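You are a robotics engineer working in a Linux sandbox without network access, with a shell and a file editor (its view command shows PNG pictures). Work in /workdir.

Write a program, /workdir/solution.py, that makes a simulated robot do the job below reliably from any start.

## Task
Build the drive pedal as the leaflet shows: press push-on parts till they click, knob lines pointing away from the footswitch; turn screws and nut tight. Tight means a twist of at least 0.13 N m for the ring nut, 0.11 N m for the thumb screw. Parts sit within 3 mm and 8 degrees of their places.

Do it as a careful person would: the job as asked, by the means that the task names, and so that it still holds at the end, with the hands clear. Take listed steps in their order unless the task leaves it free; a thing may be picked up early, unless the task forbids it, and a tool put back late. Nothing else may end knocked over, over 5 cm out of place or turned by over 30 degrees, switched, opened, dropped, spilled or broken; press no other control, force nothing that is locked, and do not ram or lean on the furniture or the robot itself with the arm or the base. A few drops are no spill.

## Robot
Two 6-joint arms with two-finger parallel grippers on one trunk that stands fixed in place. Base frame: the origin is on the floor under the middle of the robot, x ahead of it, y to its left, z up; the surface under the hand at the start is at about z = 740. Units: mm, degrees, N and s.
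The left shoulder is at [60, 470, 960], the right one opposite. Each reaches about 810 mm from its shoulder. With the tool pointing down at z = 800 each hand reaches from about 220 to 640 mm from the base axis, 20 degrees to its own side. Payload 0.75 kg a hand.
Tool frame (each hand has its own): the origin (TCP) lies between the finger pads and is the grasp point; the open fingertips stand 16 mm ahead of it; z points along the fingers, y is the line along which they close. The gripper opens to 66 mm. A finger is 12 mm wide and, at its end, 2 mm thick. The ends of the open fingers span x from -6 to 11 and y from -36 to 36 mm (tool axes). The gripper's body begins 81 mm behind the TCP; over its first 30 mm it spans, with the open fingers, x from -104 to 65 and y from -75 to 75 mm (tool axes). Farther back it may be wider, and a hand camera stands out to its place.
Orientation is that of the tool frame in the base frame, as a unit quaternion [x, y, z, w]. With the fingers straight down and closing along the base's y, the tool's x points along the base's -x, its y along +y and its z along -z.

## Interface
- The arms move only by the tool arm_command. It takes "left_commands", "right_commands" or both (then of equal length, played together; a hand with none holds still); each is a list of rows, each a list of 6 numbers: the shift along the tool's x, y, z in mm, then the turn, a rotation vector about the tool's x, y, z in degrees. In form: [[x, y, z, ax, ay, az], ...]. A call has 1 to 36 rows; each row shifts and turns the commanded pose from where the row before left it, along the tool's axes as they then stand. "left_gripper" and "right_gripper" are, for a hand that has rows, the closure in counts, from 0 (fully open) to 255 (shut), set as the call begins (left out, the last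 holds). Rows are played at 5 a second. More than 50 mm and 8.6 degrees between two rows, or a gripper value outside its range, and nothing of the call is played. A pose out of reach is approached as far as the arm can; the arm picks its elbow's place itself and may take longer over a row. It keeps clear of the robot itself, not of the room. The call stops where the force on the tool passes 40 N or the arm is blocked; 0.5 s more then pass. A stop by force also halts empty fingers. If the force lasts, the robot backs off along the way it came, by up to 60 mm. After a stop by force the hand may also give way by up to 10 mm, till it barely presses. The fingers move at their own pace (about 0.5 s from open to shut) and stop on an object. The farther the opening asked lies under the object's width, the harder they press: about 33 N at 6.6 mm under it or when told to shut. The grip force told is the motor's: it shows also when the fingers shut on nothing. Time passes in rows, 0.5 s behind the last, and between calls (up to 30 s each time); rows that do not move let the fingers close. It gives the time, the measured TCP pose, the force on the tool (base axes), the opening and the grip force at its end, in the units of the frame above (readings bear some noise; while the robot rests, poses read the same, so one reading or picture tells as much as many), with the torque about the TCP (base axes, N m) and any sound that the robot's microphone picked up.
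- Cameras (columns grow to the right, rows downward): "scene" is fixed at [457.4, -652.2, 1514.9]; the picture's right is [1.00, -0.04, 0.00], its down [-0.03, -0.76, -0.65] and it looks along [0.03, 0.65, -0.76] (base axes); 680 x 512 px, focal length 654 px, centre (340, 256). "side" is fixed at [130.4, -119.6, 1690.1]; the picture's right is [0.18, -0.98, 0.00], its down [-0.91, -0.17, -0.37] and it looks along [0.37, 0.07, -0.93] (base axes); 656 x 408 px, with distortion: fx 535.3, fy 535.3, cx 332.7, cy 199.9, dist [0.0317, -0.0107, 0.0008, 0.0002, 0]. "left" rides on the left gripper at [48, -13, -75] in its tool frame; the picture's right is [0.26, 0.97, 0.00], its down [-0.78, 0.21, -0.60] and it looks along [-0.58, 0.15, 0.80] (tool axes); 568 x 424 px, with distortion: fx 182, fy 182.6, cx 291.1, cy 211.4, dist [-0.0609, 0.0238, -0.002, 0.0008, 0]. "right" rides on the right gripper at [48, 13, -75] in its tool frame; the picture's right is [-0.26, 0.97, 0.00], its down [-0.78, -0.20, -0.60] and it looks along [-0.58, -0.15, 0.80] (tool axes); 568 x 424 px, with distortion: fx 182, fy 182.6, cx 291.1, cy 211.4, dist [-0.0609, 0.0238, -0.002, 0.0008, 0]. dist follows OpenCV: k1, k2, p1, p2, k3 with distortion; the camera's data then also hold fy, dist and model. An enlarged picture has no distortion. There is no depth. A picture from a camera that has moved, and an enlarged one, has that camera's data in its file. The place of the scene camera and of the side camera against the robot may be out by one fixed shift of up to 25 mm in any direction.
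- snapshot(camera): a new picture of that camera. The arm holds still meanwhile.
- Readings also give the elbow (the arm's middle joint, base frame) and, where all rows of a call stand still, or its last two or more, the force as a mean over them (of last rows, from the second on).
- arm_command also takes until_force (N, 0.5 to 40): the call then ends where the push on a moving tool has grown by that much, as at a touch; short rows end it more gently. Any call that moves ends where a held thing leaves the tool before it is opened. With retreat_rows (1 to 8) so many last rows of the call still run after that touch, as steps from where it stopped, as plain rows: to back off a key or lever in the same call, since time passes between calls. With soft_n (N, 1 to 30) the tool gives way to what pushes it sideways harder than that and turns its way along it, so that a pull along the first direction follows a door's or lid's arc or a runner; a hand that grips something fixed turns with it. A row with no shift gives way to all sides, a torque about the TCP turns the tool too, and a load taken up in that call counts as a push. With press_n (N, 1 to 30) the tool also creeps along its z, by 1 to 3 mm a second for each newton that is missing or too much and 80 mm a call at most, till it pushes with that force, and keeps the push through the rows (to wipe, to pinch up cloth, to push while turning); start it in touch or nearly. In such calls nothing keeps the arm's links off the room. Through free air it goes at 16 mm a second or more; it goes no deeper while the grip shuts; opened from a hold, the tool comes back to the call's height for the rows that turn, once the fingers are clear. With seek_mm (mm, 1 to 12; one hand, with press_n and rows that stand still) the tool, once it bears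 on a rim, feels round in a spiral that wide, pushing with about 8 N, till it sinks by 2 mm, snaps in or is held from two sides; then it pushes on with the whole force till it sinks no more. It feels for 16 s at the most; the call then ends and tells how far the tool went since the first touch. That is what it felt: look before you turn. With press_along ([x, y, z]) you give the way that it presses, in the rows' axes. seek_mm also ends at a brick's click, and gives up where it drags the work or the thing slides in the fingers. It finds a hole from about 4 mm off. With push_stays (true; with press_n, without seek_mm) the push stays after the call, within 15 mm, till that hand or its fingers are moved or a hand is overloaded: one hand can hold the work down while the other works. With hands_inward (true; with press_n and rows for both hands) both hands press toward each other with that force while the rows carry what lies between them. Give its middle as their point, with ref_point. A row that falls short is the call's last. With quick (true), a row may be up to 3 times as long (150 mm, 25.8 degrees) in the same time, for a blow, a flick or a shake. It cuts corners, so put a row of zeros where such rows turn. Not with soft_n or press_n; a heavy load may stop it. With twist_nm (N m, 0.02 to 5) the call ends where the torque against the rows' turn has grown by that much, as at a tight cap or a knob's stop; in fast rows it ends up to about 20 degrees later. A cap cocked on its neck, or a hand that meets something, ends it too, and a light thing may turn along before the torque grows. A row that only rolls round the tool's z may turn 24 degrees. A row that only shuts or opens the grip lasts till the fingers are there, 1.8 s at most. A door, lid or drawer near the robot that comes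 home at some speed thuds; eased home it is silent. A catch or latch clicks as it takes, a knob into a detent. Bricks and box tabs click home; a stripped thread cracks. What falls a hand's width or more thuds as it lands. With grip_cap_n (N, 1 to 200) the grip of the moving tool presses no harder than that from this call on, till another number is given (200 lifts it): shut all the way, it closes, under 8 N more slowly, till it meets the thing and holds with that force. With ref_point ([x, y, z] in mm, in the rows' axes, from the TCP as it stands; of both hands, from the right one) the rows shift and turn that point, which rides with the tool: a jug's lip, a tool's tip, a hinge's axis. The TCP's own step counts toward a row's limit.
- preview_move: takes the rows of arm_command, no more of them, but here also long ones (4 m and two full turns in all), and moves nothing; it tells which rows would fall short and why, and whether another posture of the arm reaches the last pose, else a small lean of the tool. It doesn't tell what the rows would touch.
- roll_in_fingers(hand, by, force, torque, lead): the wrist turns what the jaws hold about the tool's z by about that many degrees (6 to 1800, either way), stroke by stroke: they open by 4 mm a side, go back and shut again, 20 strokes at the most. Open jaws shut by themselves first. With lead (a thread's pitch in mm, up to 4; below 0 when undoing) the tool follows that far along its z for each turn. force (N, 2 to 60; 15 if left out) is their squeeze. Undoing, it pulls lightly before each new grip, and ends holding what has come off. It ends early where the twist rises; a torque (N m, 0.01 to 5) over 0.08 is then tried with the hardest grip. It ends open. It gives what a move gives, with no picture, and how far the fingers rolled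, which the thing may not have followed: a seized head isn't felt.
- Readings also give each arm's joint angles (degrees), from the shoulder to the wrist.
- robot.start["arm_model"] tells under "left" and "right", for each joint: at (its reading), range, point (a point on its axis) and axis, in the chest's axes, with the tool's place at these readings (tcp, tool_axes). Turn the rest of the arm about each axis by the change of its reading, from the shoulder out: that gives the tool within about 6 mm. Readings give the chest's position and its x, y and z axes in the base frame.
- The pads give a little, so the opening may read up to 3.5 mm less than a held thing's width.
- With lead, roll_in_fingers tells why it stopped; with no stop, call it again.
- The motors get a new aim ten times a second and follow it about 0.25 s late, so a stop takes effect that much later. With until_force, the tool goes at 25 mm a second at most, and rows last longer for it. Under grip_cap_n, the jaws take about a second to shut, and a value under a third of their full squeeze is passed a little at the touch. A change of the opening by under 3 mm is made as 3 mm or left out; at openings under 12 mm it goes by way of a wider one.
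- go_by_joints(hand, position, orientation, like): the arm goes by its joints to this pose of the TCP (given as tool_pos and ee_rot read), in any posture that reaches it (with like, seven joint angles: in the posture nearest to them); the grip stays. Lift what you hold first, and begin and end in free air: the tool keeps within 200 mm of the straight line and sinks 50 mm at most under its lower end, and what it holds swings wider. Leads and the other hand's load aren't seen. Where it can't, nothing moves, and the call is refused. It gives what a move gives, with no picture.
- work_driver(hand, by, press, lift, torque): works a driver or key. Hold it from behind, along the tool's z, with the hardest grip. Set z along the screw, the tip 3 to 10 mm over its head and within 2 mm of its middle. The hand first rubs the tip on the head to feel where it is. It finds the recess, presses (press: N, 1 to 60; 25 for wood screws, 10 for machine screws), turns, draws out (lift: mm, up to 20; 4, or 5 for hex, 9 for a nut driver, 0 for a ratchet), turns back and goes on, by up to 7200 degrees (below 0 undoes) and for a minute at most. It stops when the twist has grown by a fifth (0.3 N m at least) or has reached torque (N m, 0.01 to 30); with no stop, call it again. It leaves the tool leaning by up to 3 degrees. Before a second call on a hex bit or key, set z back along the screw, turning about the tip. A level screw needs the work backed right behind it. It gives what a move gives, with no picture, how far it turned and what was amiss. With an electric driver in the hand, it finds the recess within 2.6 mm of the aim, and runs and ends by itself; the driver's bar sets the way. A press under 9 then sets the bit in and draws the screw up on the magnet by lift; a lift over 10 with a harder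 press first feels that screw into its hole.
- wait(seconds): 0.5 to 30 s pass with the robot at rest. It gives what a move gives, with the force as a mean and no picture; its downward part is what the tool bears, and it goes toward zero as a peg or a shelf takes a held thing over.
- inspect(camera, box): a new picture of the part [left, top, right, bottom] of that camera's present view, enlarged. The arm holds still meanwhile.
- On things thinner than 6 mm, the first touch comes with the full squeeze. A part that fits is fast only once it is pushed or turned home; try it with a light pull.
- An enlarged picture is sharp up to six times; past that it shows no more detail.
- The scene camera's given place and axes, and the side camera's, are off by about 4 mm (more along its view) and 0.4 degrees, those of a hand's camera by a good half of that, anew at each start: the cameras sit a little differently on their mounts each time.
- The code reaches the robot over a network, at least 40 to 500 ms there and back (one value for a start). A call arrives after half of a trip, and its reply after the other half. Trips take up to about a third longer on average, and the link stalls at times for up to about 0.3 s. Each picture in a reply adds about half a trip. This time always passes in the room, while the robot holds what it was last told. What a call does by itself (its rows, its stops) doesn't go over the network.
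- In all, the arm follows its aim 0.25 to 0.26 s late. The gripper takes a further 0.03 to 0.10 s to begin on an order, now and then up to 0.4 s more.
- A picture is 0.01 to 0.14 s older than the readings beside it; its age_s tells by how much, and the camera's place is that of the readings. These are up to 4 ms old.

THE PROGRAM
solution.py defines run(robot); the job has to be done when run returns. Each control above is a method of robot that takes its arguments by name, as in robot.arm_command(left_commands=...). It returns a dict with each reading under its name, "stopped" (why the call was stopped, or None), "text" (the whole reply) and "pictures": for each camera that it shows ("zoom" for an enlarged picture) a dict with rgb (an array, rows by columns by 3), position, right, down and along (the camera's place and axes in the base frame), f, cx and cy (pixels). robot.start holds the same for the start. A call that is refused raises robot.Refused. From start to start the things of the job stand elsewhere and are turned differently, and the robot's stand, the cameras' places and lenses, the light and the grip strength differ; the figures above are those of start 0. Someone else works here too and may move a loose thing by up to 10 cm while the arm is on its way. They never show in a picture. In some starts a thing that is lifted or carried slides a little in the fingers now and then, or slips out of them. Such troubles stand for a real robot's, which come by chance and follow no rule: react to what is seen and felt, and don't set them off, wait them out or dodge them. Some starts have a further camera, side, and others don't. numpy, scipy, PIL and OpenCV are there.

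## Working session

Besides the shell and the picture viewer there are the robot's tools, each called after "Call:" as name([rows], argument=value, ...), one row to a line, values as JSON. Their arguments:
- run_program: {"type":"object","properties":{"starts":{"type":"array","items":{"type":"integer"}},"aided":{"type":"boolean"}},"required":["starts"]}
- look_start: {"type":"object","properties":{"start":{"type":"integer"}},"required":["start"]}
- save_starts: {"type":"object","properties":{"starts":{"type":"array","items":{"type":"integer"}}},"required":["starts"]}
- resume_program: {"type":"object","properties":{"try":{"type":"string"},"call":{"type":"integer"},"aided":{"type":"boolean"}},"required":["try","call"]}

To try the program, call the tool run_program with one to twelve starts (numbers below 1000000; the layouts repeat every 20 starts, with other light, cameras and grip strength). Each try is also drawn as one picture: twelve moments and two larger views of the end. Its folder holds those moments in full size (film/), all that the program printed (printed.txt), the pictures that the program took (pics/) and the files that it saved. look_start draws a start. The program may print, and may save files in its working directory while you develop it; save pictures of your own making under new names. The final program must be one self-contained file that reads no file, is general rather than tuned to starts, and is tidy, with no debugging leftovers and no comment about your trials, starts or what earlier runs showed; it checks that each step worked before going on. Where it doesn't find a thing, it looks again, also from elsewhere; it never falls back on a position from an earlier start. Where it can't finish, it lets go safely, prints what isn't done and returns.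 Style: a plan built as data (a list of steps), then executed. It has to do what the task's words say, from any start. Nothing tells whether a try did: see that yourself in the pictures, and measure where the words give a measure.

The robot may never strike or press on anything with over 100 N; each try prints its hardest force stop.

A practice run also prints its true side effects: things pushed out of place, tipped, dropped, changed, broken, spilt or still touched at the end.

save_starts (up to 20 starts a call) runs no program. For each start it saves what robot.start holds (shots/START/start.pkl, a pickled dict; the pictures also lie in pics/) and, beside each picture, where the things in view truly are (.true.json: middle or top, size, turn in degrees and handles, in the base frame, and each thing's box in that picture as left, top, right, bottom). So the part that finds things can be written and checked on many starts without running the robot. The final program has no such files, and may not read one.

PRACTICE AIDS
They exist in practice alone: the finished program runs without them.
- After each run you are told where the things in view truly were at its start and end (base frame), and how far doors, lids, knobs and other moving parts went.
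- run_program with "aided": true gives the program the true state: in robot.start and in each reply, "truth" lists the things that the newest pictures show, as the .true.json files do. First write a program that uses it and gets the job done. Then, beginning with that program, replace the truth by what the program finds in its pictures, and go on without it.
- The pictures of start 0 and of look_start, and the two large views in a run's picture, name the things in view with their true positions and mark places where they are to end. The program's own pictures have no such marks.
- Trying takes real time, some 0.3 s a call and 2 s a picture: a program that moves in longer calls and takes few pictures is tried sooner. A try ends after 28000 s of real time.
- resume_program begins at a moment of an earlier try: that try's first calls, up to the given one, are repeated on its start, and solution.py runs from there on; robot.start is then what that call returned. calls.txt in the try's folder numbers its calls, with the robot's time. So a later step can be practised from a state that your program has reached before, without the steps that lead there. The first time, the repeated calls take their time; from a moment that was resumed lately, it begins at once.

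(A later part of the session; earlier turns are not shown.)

```bash
cd /workdir/dev; cat world.py arm.py
```

```text
from vis import *  # DEV
from devlog import note, say  # DEV


# ---------------------------------------------------------------- what is known of the poses

class Body:
    """A frame that rides on its parent. Its place there is six numbers of the world's estimate."""

    def __init__(self, world, name, parent, local, doubt, shape=None):
        self.world, self.name, self.shape = world, name, shape
        self.index = slice(len(world.cover), len(world.cover) + 6)
        world.cover = np.pad(world.cover, (0, 6))
        world.bodies.append(self)
        self.known, self.misses = True, 0
        self.attach(parent, local, doubt)

    def attach(self, parent, local, doubt):
        """Sets the place anew, with standard errors along and about the parent's axes."""
        self.parent, self.local = parent, np.array(local, float)
        self.world.cover[self.index] = self.world.cover[:, self.index] = 0
        self.loosen(doubt)

    def put(self, parent, pose, doubt):
        self.attach(parent, pose if parent is None else inverse(parent.pose) @ pose, doubt)

    def loosen(self, doubt):
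        self.world.cover[self.index, self.index] += np.diag(np.square(np.repeat(doubt, 6 // len(doubt))))

    @property
    def pose(self):
        return self.local if self.parent is None else self.parent.pose @ self.local

    @property
    def middle(self):
        return apply(self.pose, self.shape.middle)

    def slopes(self, pivot):
        """The body's shift at the pivot and its turn, for each number of the estimate."""
        if self.parent is None:
            slopes, axes = np.zeros((6, len(self.world.cover))), np.eye(3)
        else:
            slopes, axes = self.parent.slopes(pivot), self.parent.pose[:3, :3]
        swing = np.cross(axes.T, pivot - self.pose[:3, 3]).T * DEG
        slopes[:, self.index] = np.block([[axes, swing], [np.zeros((3, 3)), axes]])
        return slopes

    def correct(self, step):
        self.local = nudged(self.local, step)


def blur_floor(outline, ray):
    """The covariance below which one picture cannot tell the pose of a thing with this outline."""
    size = math.sqrt((outline ** 2).sum(1).mean())
    return block_diag(0.08 ** 2 * np.eye(3) + np.outer(ray, ray) * (0.12 / size) ** 2, (0.03 + 4 / size) ** 2 * np.eye(3))


class World:
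    """All poses, the arms' errors and the cameras' mounts, as one Gaussian estimate."""

    def __init__(self):
        self.cover, self.bodies, self.arms, self.parts = np.zeros((0, 0)), [], [], []
        self.sounds = []
        self.room = Body(self, 'room', None, np.eye(4), [0], room_shape())
        self.verbose, self.views, self.last = 1, [], ''  # DEV

    def hear(self, reply):
        self.sounds += [reply['sound']] if reply.get('sound') else []
        for arm in self.arms:
            arm.read(reply)
        return reply

    def fade(self, body, keep, doubt):
        """Lets a small error that changes with the posture become partly unknown again."""
        body.local = nudged(np.eye(4), keep * difference(body.local, np.eye(4)))
        self.cover[body.index] *= keep
        self.cover[:, body.index] *= keep
        body.loosen(doubt * math.sqrt(1 - keep * keep))

    def solids(self, *but):
        return [body for body in self.bodies if body.shape is not None and body.known and body not in but]

    def veils(self, view, *but):
        """What may hide an edge in this view; the fingers with a margin, but not the camera's own mount."""
        return [(body.shape, inverse(body.pose), 0.6 if body.shape.hulls else -0.15) for body in self.solids(self.room, *but)
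                if body.shape.clearance(apply(inverse(body.pose), view.eye[None]), 12.0) >= 12]

    def doubt(self, body, other, pivot):
        """The covariance of one body's shift and turn against another."""
        slopes = body.slopes(pivot) - other.slopes(pivot)
        return slopes @ self.cover @ slopes.T

    def learn(self, slopes, cover, step, learnt):
        """Takes in that the motion with these slopes and this covariance was found to be the step."""
        gain = self.cover @ slopes.T
        change = gain @ np.linalg.solve(cover, step)
        self.cover = self.cover - gain @ learnt @ np.linalg.solve(np.eye(len(step)) + cover @ learnt, gain.T)
        self.cover = (self.cover + self.cover.T) / 2
        for body in self.bodies:
            body.correct(change[body.index])
        for arm in self.arms:
            arm.joints.loosen([0.04 * norm(change[arm.joints.index])])

    def sighted(self, view, bodies):
        """For those of the bodies that the view shows: what a fit needs, their slopes and their least doubt."""
        found = {}
        for body in bodies:
            veils = self.veils(view, body)
            points = view.outline(body.shape, body.pose, veils)[0]
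            if len(points) >= 20:
                pivot = points.mean(0)
                found[body] = ((body.shape, body.pose, pivot, veils), body.slopes(pivot) - view.camera.slopes(pivot),
                               blur_floor(points - pivot, pivot - view.eye), len(points))
        return found

    def trial(self, view, sighted):
        """Fits the bodies together: how well each matched, and what would be learnt."""
        items, slopes, floors, _ = zip(*sighted.values())
        rows = np.vstack(slopes)
        cover = rows @ self.cover @ rows.T + block_diag(*floors)
        step, learnt, matched = fit_outlines(view, items, cover)
        surprise = step @ np.linalg.solve(cover, step)
        self.last = ' '.join(f'{b.name}:{m:.2f}/{norm(s[:3]):.1f}' for b, m, s in zip(sighted, matched, step.reshape(-1, 6))) + f' chi {surprise:.0f}'  # DEV
        return matched * (0.5 if surprise > 40 + 12 * len(items) else 1), (rows, cover, step, learnt)

    def fit(self, view, bodies, least=0.4):
        """Corrects the estimate by the bodies' edges in the view; tells for those in sight how well they matched."""
        sighted, shares = self.sighted(view, bodies), {}
        while sighted:
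            matched, lesson = self.trial(view, sighted)
            shares.update(zip(sighted, matched))
            if matched.min() >= least:
                self.learn(*lesson)
                view.pose = view.camera.pose
                break
            del sighted[list(sighted)[matched.argmin()]]
        return shares
from world import *  # DEV


# ---------------------------------------------------------------- the arms

SHOULDERS = {'left': np.array([60.0, 470, 960]), 'right': np.array([60.0, -470, 960])}
UPPER_ARM, FOREARM, WRIST_TO_TOOL = np.array([59.55, 0, 300]), 300.0, 199.7
TIP = frame((3.4, 0, 15))
LOWEST, HIGHEST = np.array([-165, -95, 24, -165, 16, -166.0]), np.array([165, 66, 165, 165, 120, 166.0])
SAG = np.array([0, 0.0029, 0.0015, 0.0027, 0.0027, 0])
STICKING = np.array([0.12, 0.45, 0.28, 0.08, 0.08, 0.08])
STIFFNESS = np.array([43, 265, 227, 78, 37, 10.4]) * 1000 * DEG
PACE = np.array([1.6, 1.6, 1.4, 0.9, 1, 0.7])
SLACK = np.array([0.2, 0.05])
FULL_OPENING = 66.0


class Trouble(Exception):
    """A step did not go as it should."""


def chain(shoulder, q):
    """A point and the axis of each joint, and the pose of the fingertips."""
    upper = rz(q[0]) @ ry(q[1])
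    fore = upper @ ry(q[2] - 90)
    twisted = fore @ rx(q[3])
    tool = twisted @ ry(q[4]) @ rx(q[5]) @ ry(90)
    elbow = shoulder + upper @ UPPER_ARM
    wrist = elbow + FOREARM * fore[:, 0]
    points = np.array([shoulder, shoulder, elbow, wrist, wrist, wrist])
    axes = np.array([EZ, upper[:, 1], upper[:, 1], fore[:, 0], twisted[:, 1], tool[:, 2]])
    return points, axes, frame(wrist + WRIST_TO_TOOL * tool[:, 2], tool) @ TIP


def jacobian(points, axes, pivot):
    return np.vstack([np.cross(axes, pivot - points).T * DEG, axes.T])


def postures(shoulder, poses):
    """The joint angles for fingertip poses; not a number where they are too far."""
    tools = np.asarray(poses) @ inverse(TIP)
    wrist = tools[..., :3, 3] - WRIST_TO_TOOL * tools[..., :3, 2] - shoulder
    waist, out, up = np.arctan2(wrist[..., 1], wrist[..., 0]), np.hypot(wrist[..., 0], wrist[..., 1]), wrist[..., 2]
    span, upper, crook = np.hypot(out, up), norm(UPPER_ARM), math.atan2(UPPER_ARM[0], UPPER_ARM[2])
    with np.errstate(invalid='ignore'):
        lift = np.arctan2(out, up) - np.arccos((upper ** 2 + span ** 2 - FOREARM ** 2) / (2 * upper * span)) - crook
        elbow = np.pi - np.arccos((upper ** 2 + FOREARM ** 2 - span ** 2) / (2 * upper * FOREARM)) + crook
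    pitch = lift + elbow - np.pi / 2
    ahead = np.stack([np.cos(waist) * np.cos(pitch), np.sin(waist) * np.cos(pitch), -np.sin(pitch)], -1)
    aside = np.stack([-np.sin(waist), np.cos(waist), 0 * waist], -1)
    w = np.stack([ahead, aside, np.cross(ahead, aside)], -2) @ tools[..., :3, :3] @ ry(-90)
    return np.stack([waist, lift, elbow, np.arctan2(w[..., 1, 0], -w[..., 2, 0]), np.arccos(w[..., 0, 0].clip(-1, 1)),
                     np.arctan2(w[..., 0, 1], w[..., 0, 2])], -1) / DEG


def leeway(q):
    """How many degrees these postures keep from the nearest limit."""
    return np.nan_to_num(np.minimum(q - LOWEST, HIGHEST - q).min(-1), nan=-90)


def between(start, end, share):
    return nudged(start, difference(end, start) * share)


def eased(length, stride):
    """The shares of a way for rows that start and end gently."""
    count = int(math.ceil(1.4 * length / stride + 0.01))
    even = np.arange(1, count + 1) / count
    return even - 0.7 * np.sin(2 * np.pi * even) / (2 * np.pi)


class Joints(Body):
    """The fingertips' pose by the motors' readings; its six numbers are the joints' zero errors."""

    def __init__(self, world, side):
        super().__init__(world, side + ' arm', None, np.eye(4), [1.5])
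        self.shoulder, self.reading, self.zero = SHOULDERS[side], np.zeros(6), np.zeros(6)

    def slopes(self, pivot):
        slopes = np.zeros((6, len(self.world.cover)))
        slopes[:, self.index] = jacobian(self.points, self.axes, pivot)
        return slopes

    def correct(self, step):
        self.zero = self.zero + step
        self.points, self.axes, self.local = chain(self.shoulder, self.reading + self.zero)


class Arm:
    """One arm with its gripper and camera. Its joints are soft and stick, so it steers them by their readings."""

    def __init__(self, robot, world, side):
        self.robot, self.world, self.side, self.shoulder = robot, world, side, SHOULDERS[side]
        self.signs = np.array([1, 1, 1, 1, 1, 1] if side == 'right' else [-1, 1, 1, -1, 1, -1])
        self.joints = Joints(world, side)
        self.hand = Body(world, side + ' hand', self.joints, np.eye(4), SLACK, palm_shape())
        self.fingers = [Body(world, side + ' finger', self.hand, np.eye(4), [0], finger_shape(k)) for k in (-1, 1)]
        self.gap, self.aim, self.astray, self.trim, self.held = -1.0, None, True, np.zeros((3, 6)), None
        self.read(robot.start)
        self.lens = robot.start['pictures'][side]
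        self.camera = Body(world, side + ' camera', self.hand, inverse(self.hand.pose) @ camera_pose(self.lens), [2.5, 0.25])

    @property
    def q(self):
        return self.joints.reading

    @property
    def pose(self):
        return self.hand.pose

    def read(self, reply):
        """Takes the joint angles from a reply, sharpened by the tool's pose in it."""
        q = np.delete(reply[self.side + '_joint angles'], 2) * self.signs
        told = frame(reply[self.side + '_tool_pos'], Rotation.from_quat(reply[self.side + '_ee_rot']).as_matrix()) @ TIP
        points, axes, pose = chain(self.shoulder, q)
        slopes = jacobian(points, axes, pose[:3, 3])
        q = q + np.linalg.solve(slopes.T @ slopes + 2.5 * np.eye(6), slopes.T @ difference(told, pose))
        self.world.fade(self.hand, math.exp(-norm(q - self.q) / 40), SLACK)
        self.joints.reading = q
        self.joints.correct(np.zeros(6))
        if abs(reply[self.side + '_finger_gap'] - self.gap) > 0.25:
            self.gap = reply[self.side + '_finger_gap']
            for finger, k in zip(self.fingers, (-1, 1)):
                finger.attach(self.hand, frame((0, k * self.gap / 2, 0)), [0.03, 0.15, 0.03, 0.05, 0.05, 0.05])

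    def postures(self, poses):
        """The readings at which the fingertips truly have these poses."""
        return postures(self.shoulder, np.asarray(poses) @ inverse(self.hand.local)) - self.joints.zero

    def pose_at(self, q):
        return chain(self.shoulder, q + self.joints.zero)[2] @ self.hand.local

    def aim_for(self, q, ways=np.zeros(6, int), force=np.zeros(3)):
        """The aim that brings the joints to q from these sides, against their weight, friction and a force."""
        points, axes, pose = chain(self.shoulder, q)
        weight = np.cross(points[5] + 95 * axes[5] - points, -EZ)
        sag = SAG * (axes * weight).sum(1)
        torque = (axes * np.cross(pose[:3, 3] - points, force)).sum(1)
        friction = STICKING + [0, 0.55 * abs(sag[1]), 0, 0, 0, 0]
        return q - sag + torque / STIFFNESS + friction * ways + self.trim[ways, np.arange(6)]

    def aims_along(self, path, force=np.zeros(3)):
        """The aims that lead through the postures and then leave the joints free of strain."""
        steps = np.diff([self.q, *path], axis=0)
        ways = np.where(np.abs(steps) > 0.002, np.sign(steps), 0).astype(int)
        aims = [self.aim_for(q, way, force) for q, way in zip([self.q, *path], [ways[0], *ways])]
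        return aims + [aims[-1]] * 2, ways[-1]

    def rows(self, aims):
        """The rows of arm_command that lead through the aims."""
        rows, last = [], chain(self.shoulder, self.aim)[2] @ inverse(TIP)
        for aim in aims:
            start, end = last, chain(self.shoulder, aim)[2] @ inverse(TIP)
            step = difference(end, start)
            count = int(max(norm(step[:3]) / 49, norm(step[3:]) / 8.4)) + 1
            for k in range(1, count + 1):
                pose = between(start, end, k / count)
                row, last = inverse(last) @ pose, pose
                rows.append([float(value) for value in (*row[:3, 3], *turn_vector(row[:3, :3]))])
        self.aim = aims[-1]
        return rows

    def play(self, aims, opening=None, **options):
        play({self: aims}, {self: opening}, **options)

    def anchor(self, q):
        """Goes by the joints to a posture, after which the aim is known again."""
        aim = self.aim_for(q)
        tool = chain(self.shoulder, aim)[2] @ inverse(TIP)
        self.world.hear(self.robot.go_by_joints(
            hand=self.side, position=tool[:3, 3].tolist(), orientation=Rotation.from_matrix(tool[:3, :3]).as_quat().tolist(),
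            like=np.insert(aim * self.signs, 2, 0).tolist()))
        self.aim, self.astray = aim, False

    def follow(self, path, opening=None, learn=True):
        aims, ways = self.aims_along(path)
        self.play(aims + [self.aim_for(path[-1])], opening)
        if learn:
            miss = np.clip(path[-1] - self.q, -0.4, 0.4) * np.abs(ways)
            self.trim[ways, np.arange(6)] += 0.5 * miss
            self.trim[0] = (self.trim[1] + self.trim[-1]) / 2

    def straight(self, goal, stride=15.0, start=None):
        """The postures along the straight way of the fingertips."""
        start = self.pose if start is None else start
        step = difference(goal, start)
        path = self.postures([between(start, goal, share) for share in eased(max(norm(step[:3]), 3 * norm(step[3:])), stride)])
        if not leeway(path).min() > -6:
            raise Trouble('the way is out of reach')
        return list(path)

    def settle(self, goal, within=0.3, pivot=None, tries=6):
        """Corrects with as few joints as will do, till the pivot (or the fingertips) is within so many mm."""
        for _ in range(tries):
            error = difference(goal, self.pose)
            point = self.pose[:3, 3] if pivot is None else apply(self.pose, pivot)
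            error[:3] += np.cross(error[3:] * DEG, point - self.pose[:3, 3])
            scale = np.array([1, 1, 0.6, 0.25, 0.25, 0.25])
            print('   settle', error.round(2)) if self.world.verbose > 1 else None  # DEV
            if norm(error * scale) < within:
                return True
            slopes = jacobian(self.joints.points, self.joints.axes, point) * scale[:, None]
            best = (np.inf, None)
            for used in itertools.product((0, 1), repeat=6):
                part = slopes * used
                step = np.linalg.solve(part.T @ part + 1e-3 * np.eye(6), part.T @ (error * scale))
                cost = norm(error * scale - part @ step) ** 2 + np.dot(used, [0.06, 0.1, 0.06, 0.01, 0.01, 0.005])
                best = min(best, (cost, tuple(step)))
            self.follow([self.q + best[1]])
        return False

    def go(self, goal, stride=15.0, within=None, opening=None, pivot=None):
        self.follow(self.straight(goal, stride), opening)
        if within:
            self.settle(goal, within, pivot)

    def press(self, goal, force, stride=3.0):
        """Goes to the goal and then leans on what is in the way with this force; gives how far it stays short of it."""
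        path = self.straight(goal, stride) or [self.q]
        aims, ways = self.aims_along(path)
        shares = np.linspace(0, 1, int(norm(force) / 3) + 2)[1:]
        self.play(aims[:-2] + [self.aim_for(path[-1], ways, share * force) for share in [*shares, 1, 1]])
        return (goal[:3, 3] - self.pose[:3, 3]) @ unit(force)

    def relax(self):
        """Takes the strain off the joints where they are."""
        end = self.aim_for(self.q)
        self.play(list(np.linspace(self.aim, end, int(np.abs((end - self.aim) * PACE).max() / 2) + 3)[1:]))

    def grip(self, opening, **options):
        """Sets the fingers and gives the gap that they come to."""
        self.play([self.aim] * 3, opening, **options)
        return self.gap

    def look(self, point, radius):
        """An enlarged picture of the surroundings of a point."""
        lens, local = self.lens, apply(inverse(self.camera.pose), point)
        matrix = np.array([[lens['f'], 0, lens['cx']], [0, lens.get('fy', lens['f']), lens['cy']], [0, 0, 1]])
        middle = cv2.projectPoints(local[None], np.zeros(3), np.zeros(3), matrix, np.array(lens.get('dist', np.zeros(5))))[0]
        size = np.array(lens['rgb'].shape[1::-1])
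        half = size / 2 * np.clip(2 * radius * lens['f'] / max(local[2], 20) / size[1], 1 / 6, 0.9)
        middle = np.clip(middle.ravel(), half + 1, size - half - 1)
        reply = self.robot.inspect(camera=self.side, box=np.r_[middle - half, middle + half].tolist())
        view = View(reply['pictures']['zoom'], self.camera)
        return view


def play(aims, openings={}, **options):
    """Plays aims on one arm or both together."""
    rows = {arm: arm.rows(aims[arm]) for arm in aims}
    count, any_arm = max(map(len, rows.values())), next(iter(aims))
    for first in range(0, count, 36):
        orders = dict(options)
        for arm in rows:
            orders[arm.side + '_commands'] = (rows[arm] + [[0.0] * 6] * (count - len(rows[arm])))[first:first + 36]
            if openings.get(arm) is not None:
                orders[arm.side + '_gripper'] = int(np.clip(round(255 * (1 - openings[arm] / FULL_OPENING)), 0, 255))
        reply = any_arm.world.hear(any_arm.robot.arm_command(**orders))
        if reply['stopped']:
            for arm in rows:
                arm.aim, arm.astray = arm.aim_for(arm.q), True
            raise Trouble(f"the arm was stopped ({reply['stopped']})")
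```

```bash
cd /workdir/dev; cat motion.py grasp.py devlog.py
```

```text
from arm import *  # DEV


# ---------------------------------------------------------------- moving among the things

CRUISE = 840.0
SIGHT = unit((-0.17, 0, 1))
STANCES = np.array([rz(way) @ ry(180 - lean) @ rz(roll + way) for lean in (0, 15, 30, 45, 60)
                    for way in range(0, 360, 30 if lean else 360) for roll in range(0, 360, 30)])


@functools.cache
def finger_skin():
    points = []
    for depth in np.r_[np.arange(0, 24, 1.5), np.arange(24, 97, 4)]:
        corners = finger_corners(min(depth, 68), 1) + 0.02 * depth * np.array([(-1, 0, 0), (1, 0, 0), (1, 1, 0), (-1, 1, 0)])
        corners[:, 2] = -depth
        for a, b in zip(corners, np.roll(corners, 1, 0)):
            points += list(np.linspace(a, b, int(norm(b - a) / (1.5 + depth / 15)) + 1, endpoint=False))
    return np.array(points)


@functools.cache
def skin_of(shape, spacing, grow=0.0):
    return shape.skin(spacing, grow)


def hand_skin(arm, gap, loaded=True):
    """Points on the fingers, the palm and what the hand holds, in the hand's frame."""
    finger = finger_skin() + EY * gap / 2
    points = [finger, finger * (1, -1, 1), skin_of(arm.hand.shape, 11, 4)]
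    if loaded and arm.held:
        points.append(apply(arm.held.local, skin_of(arm.held.shape, 3)))
    return np.vstack(points)


def clearance(world, points, but=(), limit=8.0):
    """How far these points keep from all that is known."""
    low, high = points.min(0), points.max(0)
    for body in world.solids(*but):
        if norm(np.maximum(np.maximum(low - body.middle, body.middle - high), 0)) < body.shape.reach + limit:
            limit = body.shape.clearance(apply(inverse(body.pose), points), limit)
    return limit


def hand_clearance(arm, pose, gap, but=(), loaded=True, limit=8.0):
    own = (arm.hand, *arm.fingers, arm.held)
    return clearance(arm.world, apply(pose, hand_skin(arm, gap, loaded)), (*own, *but), limit)


def sweep(start, end):
    return [start + (end - start) * share for share in eased(np.abs((end - start) * PACE).max(), 8.0)]


def hoisted(arm, q, skin, inward=0.0):
    """The posture with the hand raised as far as it must be to pass over the things."""
    pose = arm.pose_at(q)
    lack = max(CRUISE - apply(pose, skin)[:, 2].min(), 0)
    for back in np.arange(inward, inward + 60, 3) if lack or inward else ():
        raised = arm.postures(shifted(pose, lack * EZ + back * unit((arm.shoulder - pose[:3, 3]) * (1, 1, 0))))
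        if raised[2] > LOWEST[2] - 6:
            return q + wrap(raised - q)
    return q


def ways_to(arm, goal, gap):
    """Ways to the goal as three legs of postures: direct, then over the things, then also nearer to the shoulder."""
    end, skin = arm.postures(goal), hand_skin(arm, gap)
    yield [], sweep(arm.q, end), []
    for inward in (0, 50, 110):
        with contextlib.suppress(Trouble):
            up, over = hoisted(arm, arm.q, skin), hoisted(arm, end, skin)
            stops = [up, hoisted(arm, up, skin, inward), hoisted(arm, over, skin, inward), over]
            across = [hoisted(arm, q, skin) for a, b in zip(stops, stops[1:]) for q in sweep(a, b)]
            yield arm.straight(arm.pose_at(up), 25), across, arm.straight(goal, 18, arm.pose_at(over))


def travel(arm, goal, opening=None, within=None):
    """Takes the hand to the goal by the first way that is free."""
    if not leeway(arm.postures(goal)) > -4:
        raise Trouble('a place is out of reach')
    gap, best = max(arm.gap, opening or 0), (-np.inf, None)
    for up, across, down in ways_to(arm, goal, gap):
        stops = np.array([*([arm.q] + up)[-1:], *across])
        probes = np.vstack([stops[-1], *np.linspace(stops[:-1], stops[1:], 3, endpoint=False)])
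        room = min(hand_clearance(arm, arm.pose_at(q), gap, limit=12) for q in probes)
        if room > best[0] + 1:
            best = room, up + across + down
        if room >= 11:
            break
    if best[0] < 1:
        raise Trouble('there is no free way')
    arm.follow(best[1] or [arm.q], opening)
    if within:
        arm.settle(goal, within)


def rest_pose(arm):
    return frame(arm.shoulder * (1, 0.93, 0) + (270, 0, 900), ry(180))


def retire(arm):
    if norm(arm.pose[:3, 3] - rest_pose(arm)[:3, 3]) > 25:
        travel(arm, rest_pose(arm))


def effort(arm, q):
    """How unwelcome postures are: far from the present one, near a limit or near full stretch."""
    return (np.abs((q - arm.q) * PACE).max(-1) / 100 + np.maximum(10 - leeway(q), 0) / 5
            + np.maximum(45 - q[..., 2], 0) / 15)


def viewpoint(arm, point, distance, way=-EZ, unlike=(), but=(), size=6.0):
    """A hand pose whose camera sees the point freely, about along the given way and not along the unlike ones."""
    rays = STANCES @ SIGHT
    marks = point + size * np.array([(0, 0, 0), (1, 0, 0), (-1, 0, 0), (0, 1, 0), (0, -1, 0)])
    others = arm.world.solids(arm.world.room, arm.hand, *arm.fingers, arm.held, *but)
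    choices = []
    for stretch in (1, 1.25, 1.6):
        poses = np.tile(np.eye(4), (len(STANCES), 1, 1))
        poses[:, :3, :3] = STANCES
        poses[:, :3, 3] = point - stretch * distance * rays - STANCES @ arm.camera.local[:3, 3]
        q = arm.postures(poses)
        cost = effort(arm, q) + np.arccos((rays @ unit(way)).clip(-1, 1)) / DEG / 15 + 5 * (stretch - 1)
        for other in unlike:
            cost += np.maximum(35 - np.arccos((rays @ unit(other)).clip(-1, 1)) / DEG, 0) / 4
        choices += [(cost[k], poses[k]) for k in np.flatnonzero((leeway(q) > 2) & (poses[:, 2, 3] > MAT_TOP + 38))]
    best = (np.inf, None)
    for cost, pose in sorted(choices, key=lambda choice: choice[0])[:150]:
        if cost < best[0] and hand_clearance(arm, pose, arm.gap, limit=17) >= 16:
            eye, hidden = apply(pose, arm.camera.local[:3, 3]), np.zeros(len(marks), bool)
            for body in others:
                back = inverse(body.pose)
                hidden |= body.shape.hides(apply(back, marks), apply(back, eye))
            if cost + 6 * hidden.mean() < best[0]:
                best = cost + 6 * hidden.mean(), pose
    return best


def behold(arms, point, distance, radius, **wishes):
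    """Brings the handiest camera to the point and takes a picture."""
    choices = [(*viewpoint(arm, point, distance, **wishes), arm) for arm in arms]
    _, pose, arm = min(choices, key=lambda choice: choice[0] + (norm(choice[2].pose[:3, 3] - rest_pose(choice[2])[:3, 3]) < 25))
    if pose is None:
        raise Trouble('a place cannot be looked at')
    make_room(arm)
    travel(arm, pose)
    return arm.look(point, radius)


def make_room(arm):
    for other in arm.world.arms:
        if other is not arm:
            retire(other)
from search import *  # DEV


# ---------------------------------------------------------------- choosing grips

HOVER = 22.0
Grip = collections.namedtuple('Grip', 'pose width cost')
Move = collections.namedtuple('Move', 'cost arm grip play target')


def grips(centre, closing, width, pitches, depths, asides=(0,), cost=0.0):
    """Grips that close along an axis of the part, as the hand's pose in the part's frame."""
    base = {'x': rz(90), 'y': np.eye(3), 'z': rx(90)}[closing]
    return [Grip(frame(centre + (base @ ry(180 - pitch)) @ (aside, 0, depth), base @ ry(180 - pitch) @ rz(flip)), width,
                 cost + 0.25 * (max(depths) - depth) + 0.15 * abs(aside))
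            for pitch in pitches for flip in (0, 180) for depth in depths for aside in asides]


def round_grips(height, width, low, high, depths=(0, 1, 2, 3.3)):
    """Grips across a round part, and along it, which serve to move it out of a tight place."""
    return (grips(height * EZ, 'y', width, range(0, 181, 10), depths, (0, -2, 2))
            + grips((low + high) / 2 * EZ, 'z', high - low, (0,), (1.5, 3), (0, -3, 3), 1.5))


AROUND = range(-180, 180, 10)
GRIPS = {
    'battery': (grips((0, 1, 11), 'x', 26, range(-60, 61, 10), (1, 2.5, 4))
                + grips((0, 0, 8.5), 'y', 48, AROUND, (0, 3), cost=2) + grips((0, 0, 8.5), 'x', 26, AROUND, (0,), cost=2)),
    'board': (grips((-8, 0, 1), 'y', 50, range(-50, 51, 10), (2, 4), (0, -12, 12))
              + [grip._replace(pose=frame((-49, 0, 0), rz(way)) @ grip.pose) for way in range(0, 360, 30)
                 for grip in grips(16 * EZ, 'y', 18, range(0, 51, 10), (5,), cost=2)]),
    'shell': grips((0, 0, 22), 'y', 58, range(-50, 51, 10), (6, 10)),
    'transistor': round_grips(6, 9, -4.6, 11.9),
    'lamp': round_grips(8, 8, -4.6, 23),
    'yellow capacitor': round_grips(7, 10, -4.6, 15),
    'blue capacitor': round_grips(7, 10, -4.6, 15),
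    'screw': round_grips(7, 16, -8, 12),
    'washer': grips(1.5 * EZ, 'y', 22, range(0, 51, 10), (0.5, 1.5, 2.5)),
    'nut': round_grips(4.5, 19, 0, 8),
    'cap': round_grips(5, 22, 0, 11),
    'knob': round_grips(10, 18, 0, 17, (0, 2, 4, 6))}


def twins(kind, pose):
    """The poses that are the same as this one for a round part; the first has its y level."""
    if not kind.round:
        return pose[None]
    level = heading(pose[2, :2]) if abs(pose[2, 2]) < 0.98 else 0
    return np.array([pose @ frame(rotation=rz(level + spin)) for spin in range(0, 360, 15)])


def strain(arm, hands):
    """How awkward these hand poses are for the arm; infinite if they, or the hover over them, are out of reach."""
    q, over = arm.postures(hands), arm.postures(hands + np.outer(np.r_[HOVER * EZ, 0], (0, 0, 0, 1)))
    lean, margin = np.arccos(-hands[..., 2, 2].clip(-1, 1)) / DEG, np.minimum(leeway(q), leeway(over) + 2)
    cost = (lean / 35) ** 2 + 8 * hands[..., 2, 1] ** 2 + np.maximum(14 - margin, 0) / 5 + np.maximum(50 - q[..., 2], 0) / 25
    return np.where((margin > 1) & (lean < 63) & (np.abs(q - over).max(-1) < 25), cost, np.inf)


def tightness(arm, part, hand, width):
    """The cost of the lack of room for the fingers around a part, and the play to leave them on each side."""
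    def room(play, rise):
        return hand_clearance(arm, shifted(hand, rise * EZ), min(width + 2 * play, FULL_OPENING), [part], False, 2.0)

    closed = room(0, 0)
    for play in (3.5, 2.5, 1.7) if closed > 0.3 else ():
        least = min(closed, *[room(play, rise) for rise in (0, 4, 10, 20)])
        if least > min(closed - 0.01, 1.0) or play < 2 and least > -0.2:
            return 1.5 * max(1.2 - least, 0) + 0.5 * (3.5 - play), play
    return np.inf, 0


def plan_move(arm, part, pose, targets, options, spin=True):
    """The cheapest grip with which the arm can take the part from the pose and put it at one of the targets."""
    ends = [np.vstack([twins(part.kind, end) if spin else [end] for end in group]) for group in ([pose], targets)]
    hands = [end[None] @ np.array([grip.pose for grip in options])[:, None] for end in ends]
    costs, plays = [strain(arm, hand) for hand in hands], {}
    own = np.array([grip.cost for grip in options])
    for _ in range(700):
        totals = own + costs[0].min(1) + costs[1].min(1)
        g = totals.argmin()
        if not np.isfinite(totals[g]):
            break
        keys = [(end, g, costs[end][g].argmin()) for end in (0, 1)]
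        for end, _, k in keys:
            if (end, g, k) not in plays:
                extra, plays[end, g, k] = tightness(arm, part, hands[end][g, k], options[g].width)
                costs[end][g, k] += extra
                break
        else:
            take, leave = (hands[end][g, k] for end, _, k in keys)
            grip = options[g]._replace(pose=inverse(pose) @ take)
            return Move(totals[g], arm, grip, [plays[key] for key in keys], leave @ inverse(grip.pose))
    return None


# ---------------------------------------------------------------- taking and leaving

def look_at(arm, part):
    return arm.look(part.middle, part.shape.reach + 12)


def carried(part, before):
    """The motion that has taken the part from that pose to its present one, without a round part's spin."""
    if not part.kind.round:
        return part.pose @ inverse(before)
    turning = aligning(before[:3, 2], part.pose[:3, 2])
    return frame(part.middle - turning @ apply(before, part.shape.middle), turning)


def take(part, move):
    """Picks a part up, and sees how it sits in the fingers."""
    arm, grip, before = move.arm, move.grip, part.pose
    make_room(arm)
    travel(arm, shifted(before @ grip.pose, HOVER * EZ), grip.width + 2 * move.play[0])
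    part.loosen([0.3, 0.6])
    if not observe(arm.world, look_at(arm, part), part) or angle_between(before[:3, 2], part.pose[:3, 2]) > 15:
        raise Trouble(f'the {part.name} is not where it was')
    arm.go(carried(part, before) @ before @ grip.pose, 7, within=0.9)
    say('at grip', part.name, difference(arm.pose, carried(part, before) @ before @ grip.pose))  # DEV
    local = inverse(arm.pose) @ part.pose
    gap = arm.grip(0)
    say('gap', gap)  # DEV
    if not grip.width - 4 < gap < grip.width + 2:
        let_go(arm, grip.width + 2 * move.play[0])
        raise Trouble(f'the fingers did not get the {part.name}')
    square = aligning(local[:3, :3] @ grip.pose[:3, 1], EY)
    inner = apply(local, grip.pose[:3, 3])
    part.attach(arm.hand, frame(inner * (1, 0, 1), square) @ shifted(local, -inner), [0.7, 0.15, 0.5, 0.7, 3, 0.7])
    arm.held = part
    arm.go(shifted(arm.pose, HOVER * EZ), 7)
    check_hold(arm)


def check_hold(arm):
    """Measures the held part again; gives the view."""
    part, world = arm.held, arm.world
    view, before = look_at(arm, part), part.local
    for doubt in ([0.2, 0.05, 0.2, 0.2, 0.7, 0.2], [2.5, 0.5, 2, 2, 12, 2]):
        part.loosen(doubt)
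        if observe(world, view, part):
            say('in hand', difference(part.local, before))  # DEV
            return view
    raise Trouble(f'the {part.name} has slipped')


def holding_at(arm, base, seat, rise):
    """The hand's pose that has the held part so far over its seat on the base."""
    return shifted(base.pose @ seat, rise * EZ) @ inverse(arm.held.local)


def let_go(arm, opening):
    """Opens the fingers and lifts the hand."""
    part, arm.held = arm.held, None
    if part:
        part.lay(part.pose, (1.5, 4))
    arm.grip(opening)
    arm.go(shifted(arm.pose, HOVER * EZ), 6)


def set_down(move, base, seat):
    arm = move.arm
    travel(arm, holding_at(arm, base, seat, HOVER))
    check_hold(arm)
    arm.go(holding_at(arm, base, seat, -0.3), 6)
    let_go(arm, move.grip.width + 2 * move.play[1])
"""Development only: annotated pictures, a log file, and saved states for resume_program."""
import os, pickle, sys, time, cv2, numpy as np
np.set_printoptions(suppress=True, precision=2, linewidth=200, legacy='1.25')
STATE = dict(calls=0, n=0, clock=0.0, t0=time.time())
def say(*a):
    with open('log.txt', 'a') as f:
        print(f"[c{STATE['calls']} t{STATE['clock']:.0f} r{time.time()-STATE['t0']:.0f}]", *[f'{x:.2f}' if isinstance(x, float) else x for x in a], file=f)
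def note(world, view, text=''):
    im = np.ascontiguousarray(view.rgb[..., ::-1])
    for b in world.solids():
        if len(b.shape.points):
            for u in view.project(view.outline(b.shape, b.pose, world.veils(view, b), 1500)[0]):
                cv2.circle(im, (int(round(u[0])), int(round(u[1]))), 0, (0, 255, 255), -1)
    STATE['n'] += 1
    cv2.putText(im, f"{STATE['n']} {text}"[:70], (4, 16), 0, .45, (0, 255, 255), 1)
    cv2.imwrite(f"v{STATE['n']:04d}.jpg", im, [1, 88])
    say(f"v{STATE['n']}", view.camera.name[0], text)
class Counted:
    def __init__(self, robot): self.robot = robot; self.start = robot.start; self.Refused = robot.Refused
    def __getattr__(self, name):
        f = getattr(self.robot, name)
        def call(**kw):
            STATE['calls'] += 1
            r = f(**kw)
            STATE['clock'] = r.get('clock', STATE['clock'])
            if r.get('truth'): STATE['truth'] = r['truth']
            extra = [l for l in r['text'].split('\n') if 'sound' in l.lower() or 'heard' in l.lower()]
            if r.get('stopped') or extra: say('  !', name, r.get('stopped'), extra)
            new = set(r) - STATE.setdefault('keys', set())
            if new and STATE['keys']: say('  new keys', {k: str(r[k])[:80] for k in new})
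            STATE['keys'] |= new; STATE['reply'] = r
            return r
        return call
def _registry(ns):
    reg = {'kind:' + k: v for k, v in ns['KINDS'].items()}
    reg.update({'shape:' + k: v.shape for k, v in ns['KINDS'].items()})
    return reg
def save(world, name, ns):
    reg = {id(v): k for k, v in _registry(ns).items()}; reg[id(world.arms[0].robot)] = 'robot'
    with open(f'{name}.state', 'wb') as f:
        p = pickle.Pickler(f); p.persistent_id = lambda o: reg.get(id(o)); p.dump((world, dict(calls=STATE['calls'], clock=STATE['clock'])))
    say('SAVED', name, 'call', STATE['calls'])
def load(path, robot, ns):
    reg = _registry(ns); reg['robot'] = robot
    with open(path, 'rb') as f:
        p = pickle.Unpickler(f); p.persistent_load = reg.__getitem__; world, st = p.load()
    STATE.update(st)
    world.mat.shape, world.plate.shape, world.leaflet.shape = ns['mat_shape'](), ns['plate_shape'](), ns['leaflet_shape']()
    for a in world.arms:
        a.hand.shape = ns['palm_shape']()
        for f, k in zip(a.fingers, (-1, 1)): f.shape = ns['finger_shape'](k)
    return world
```

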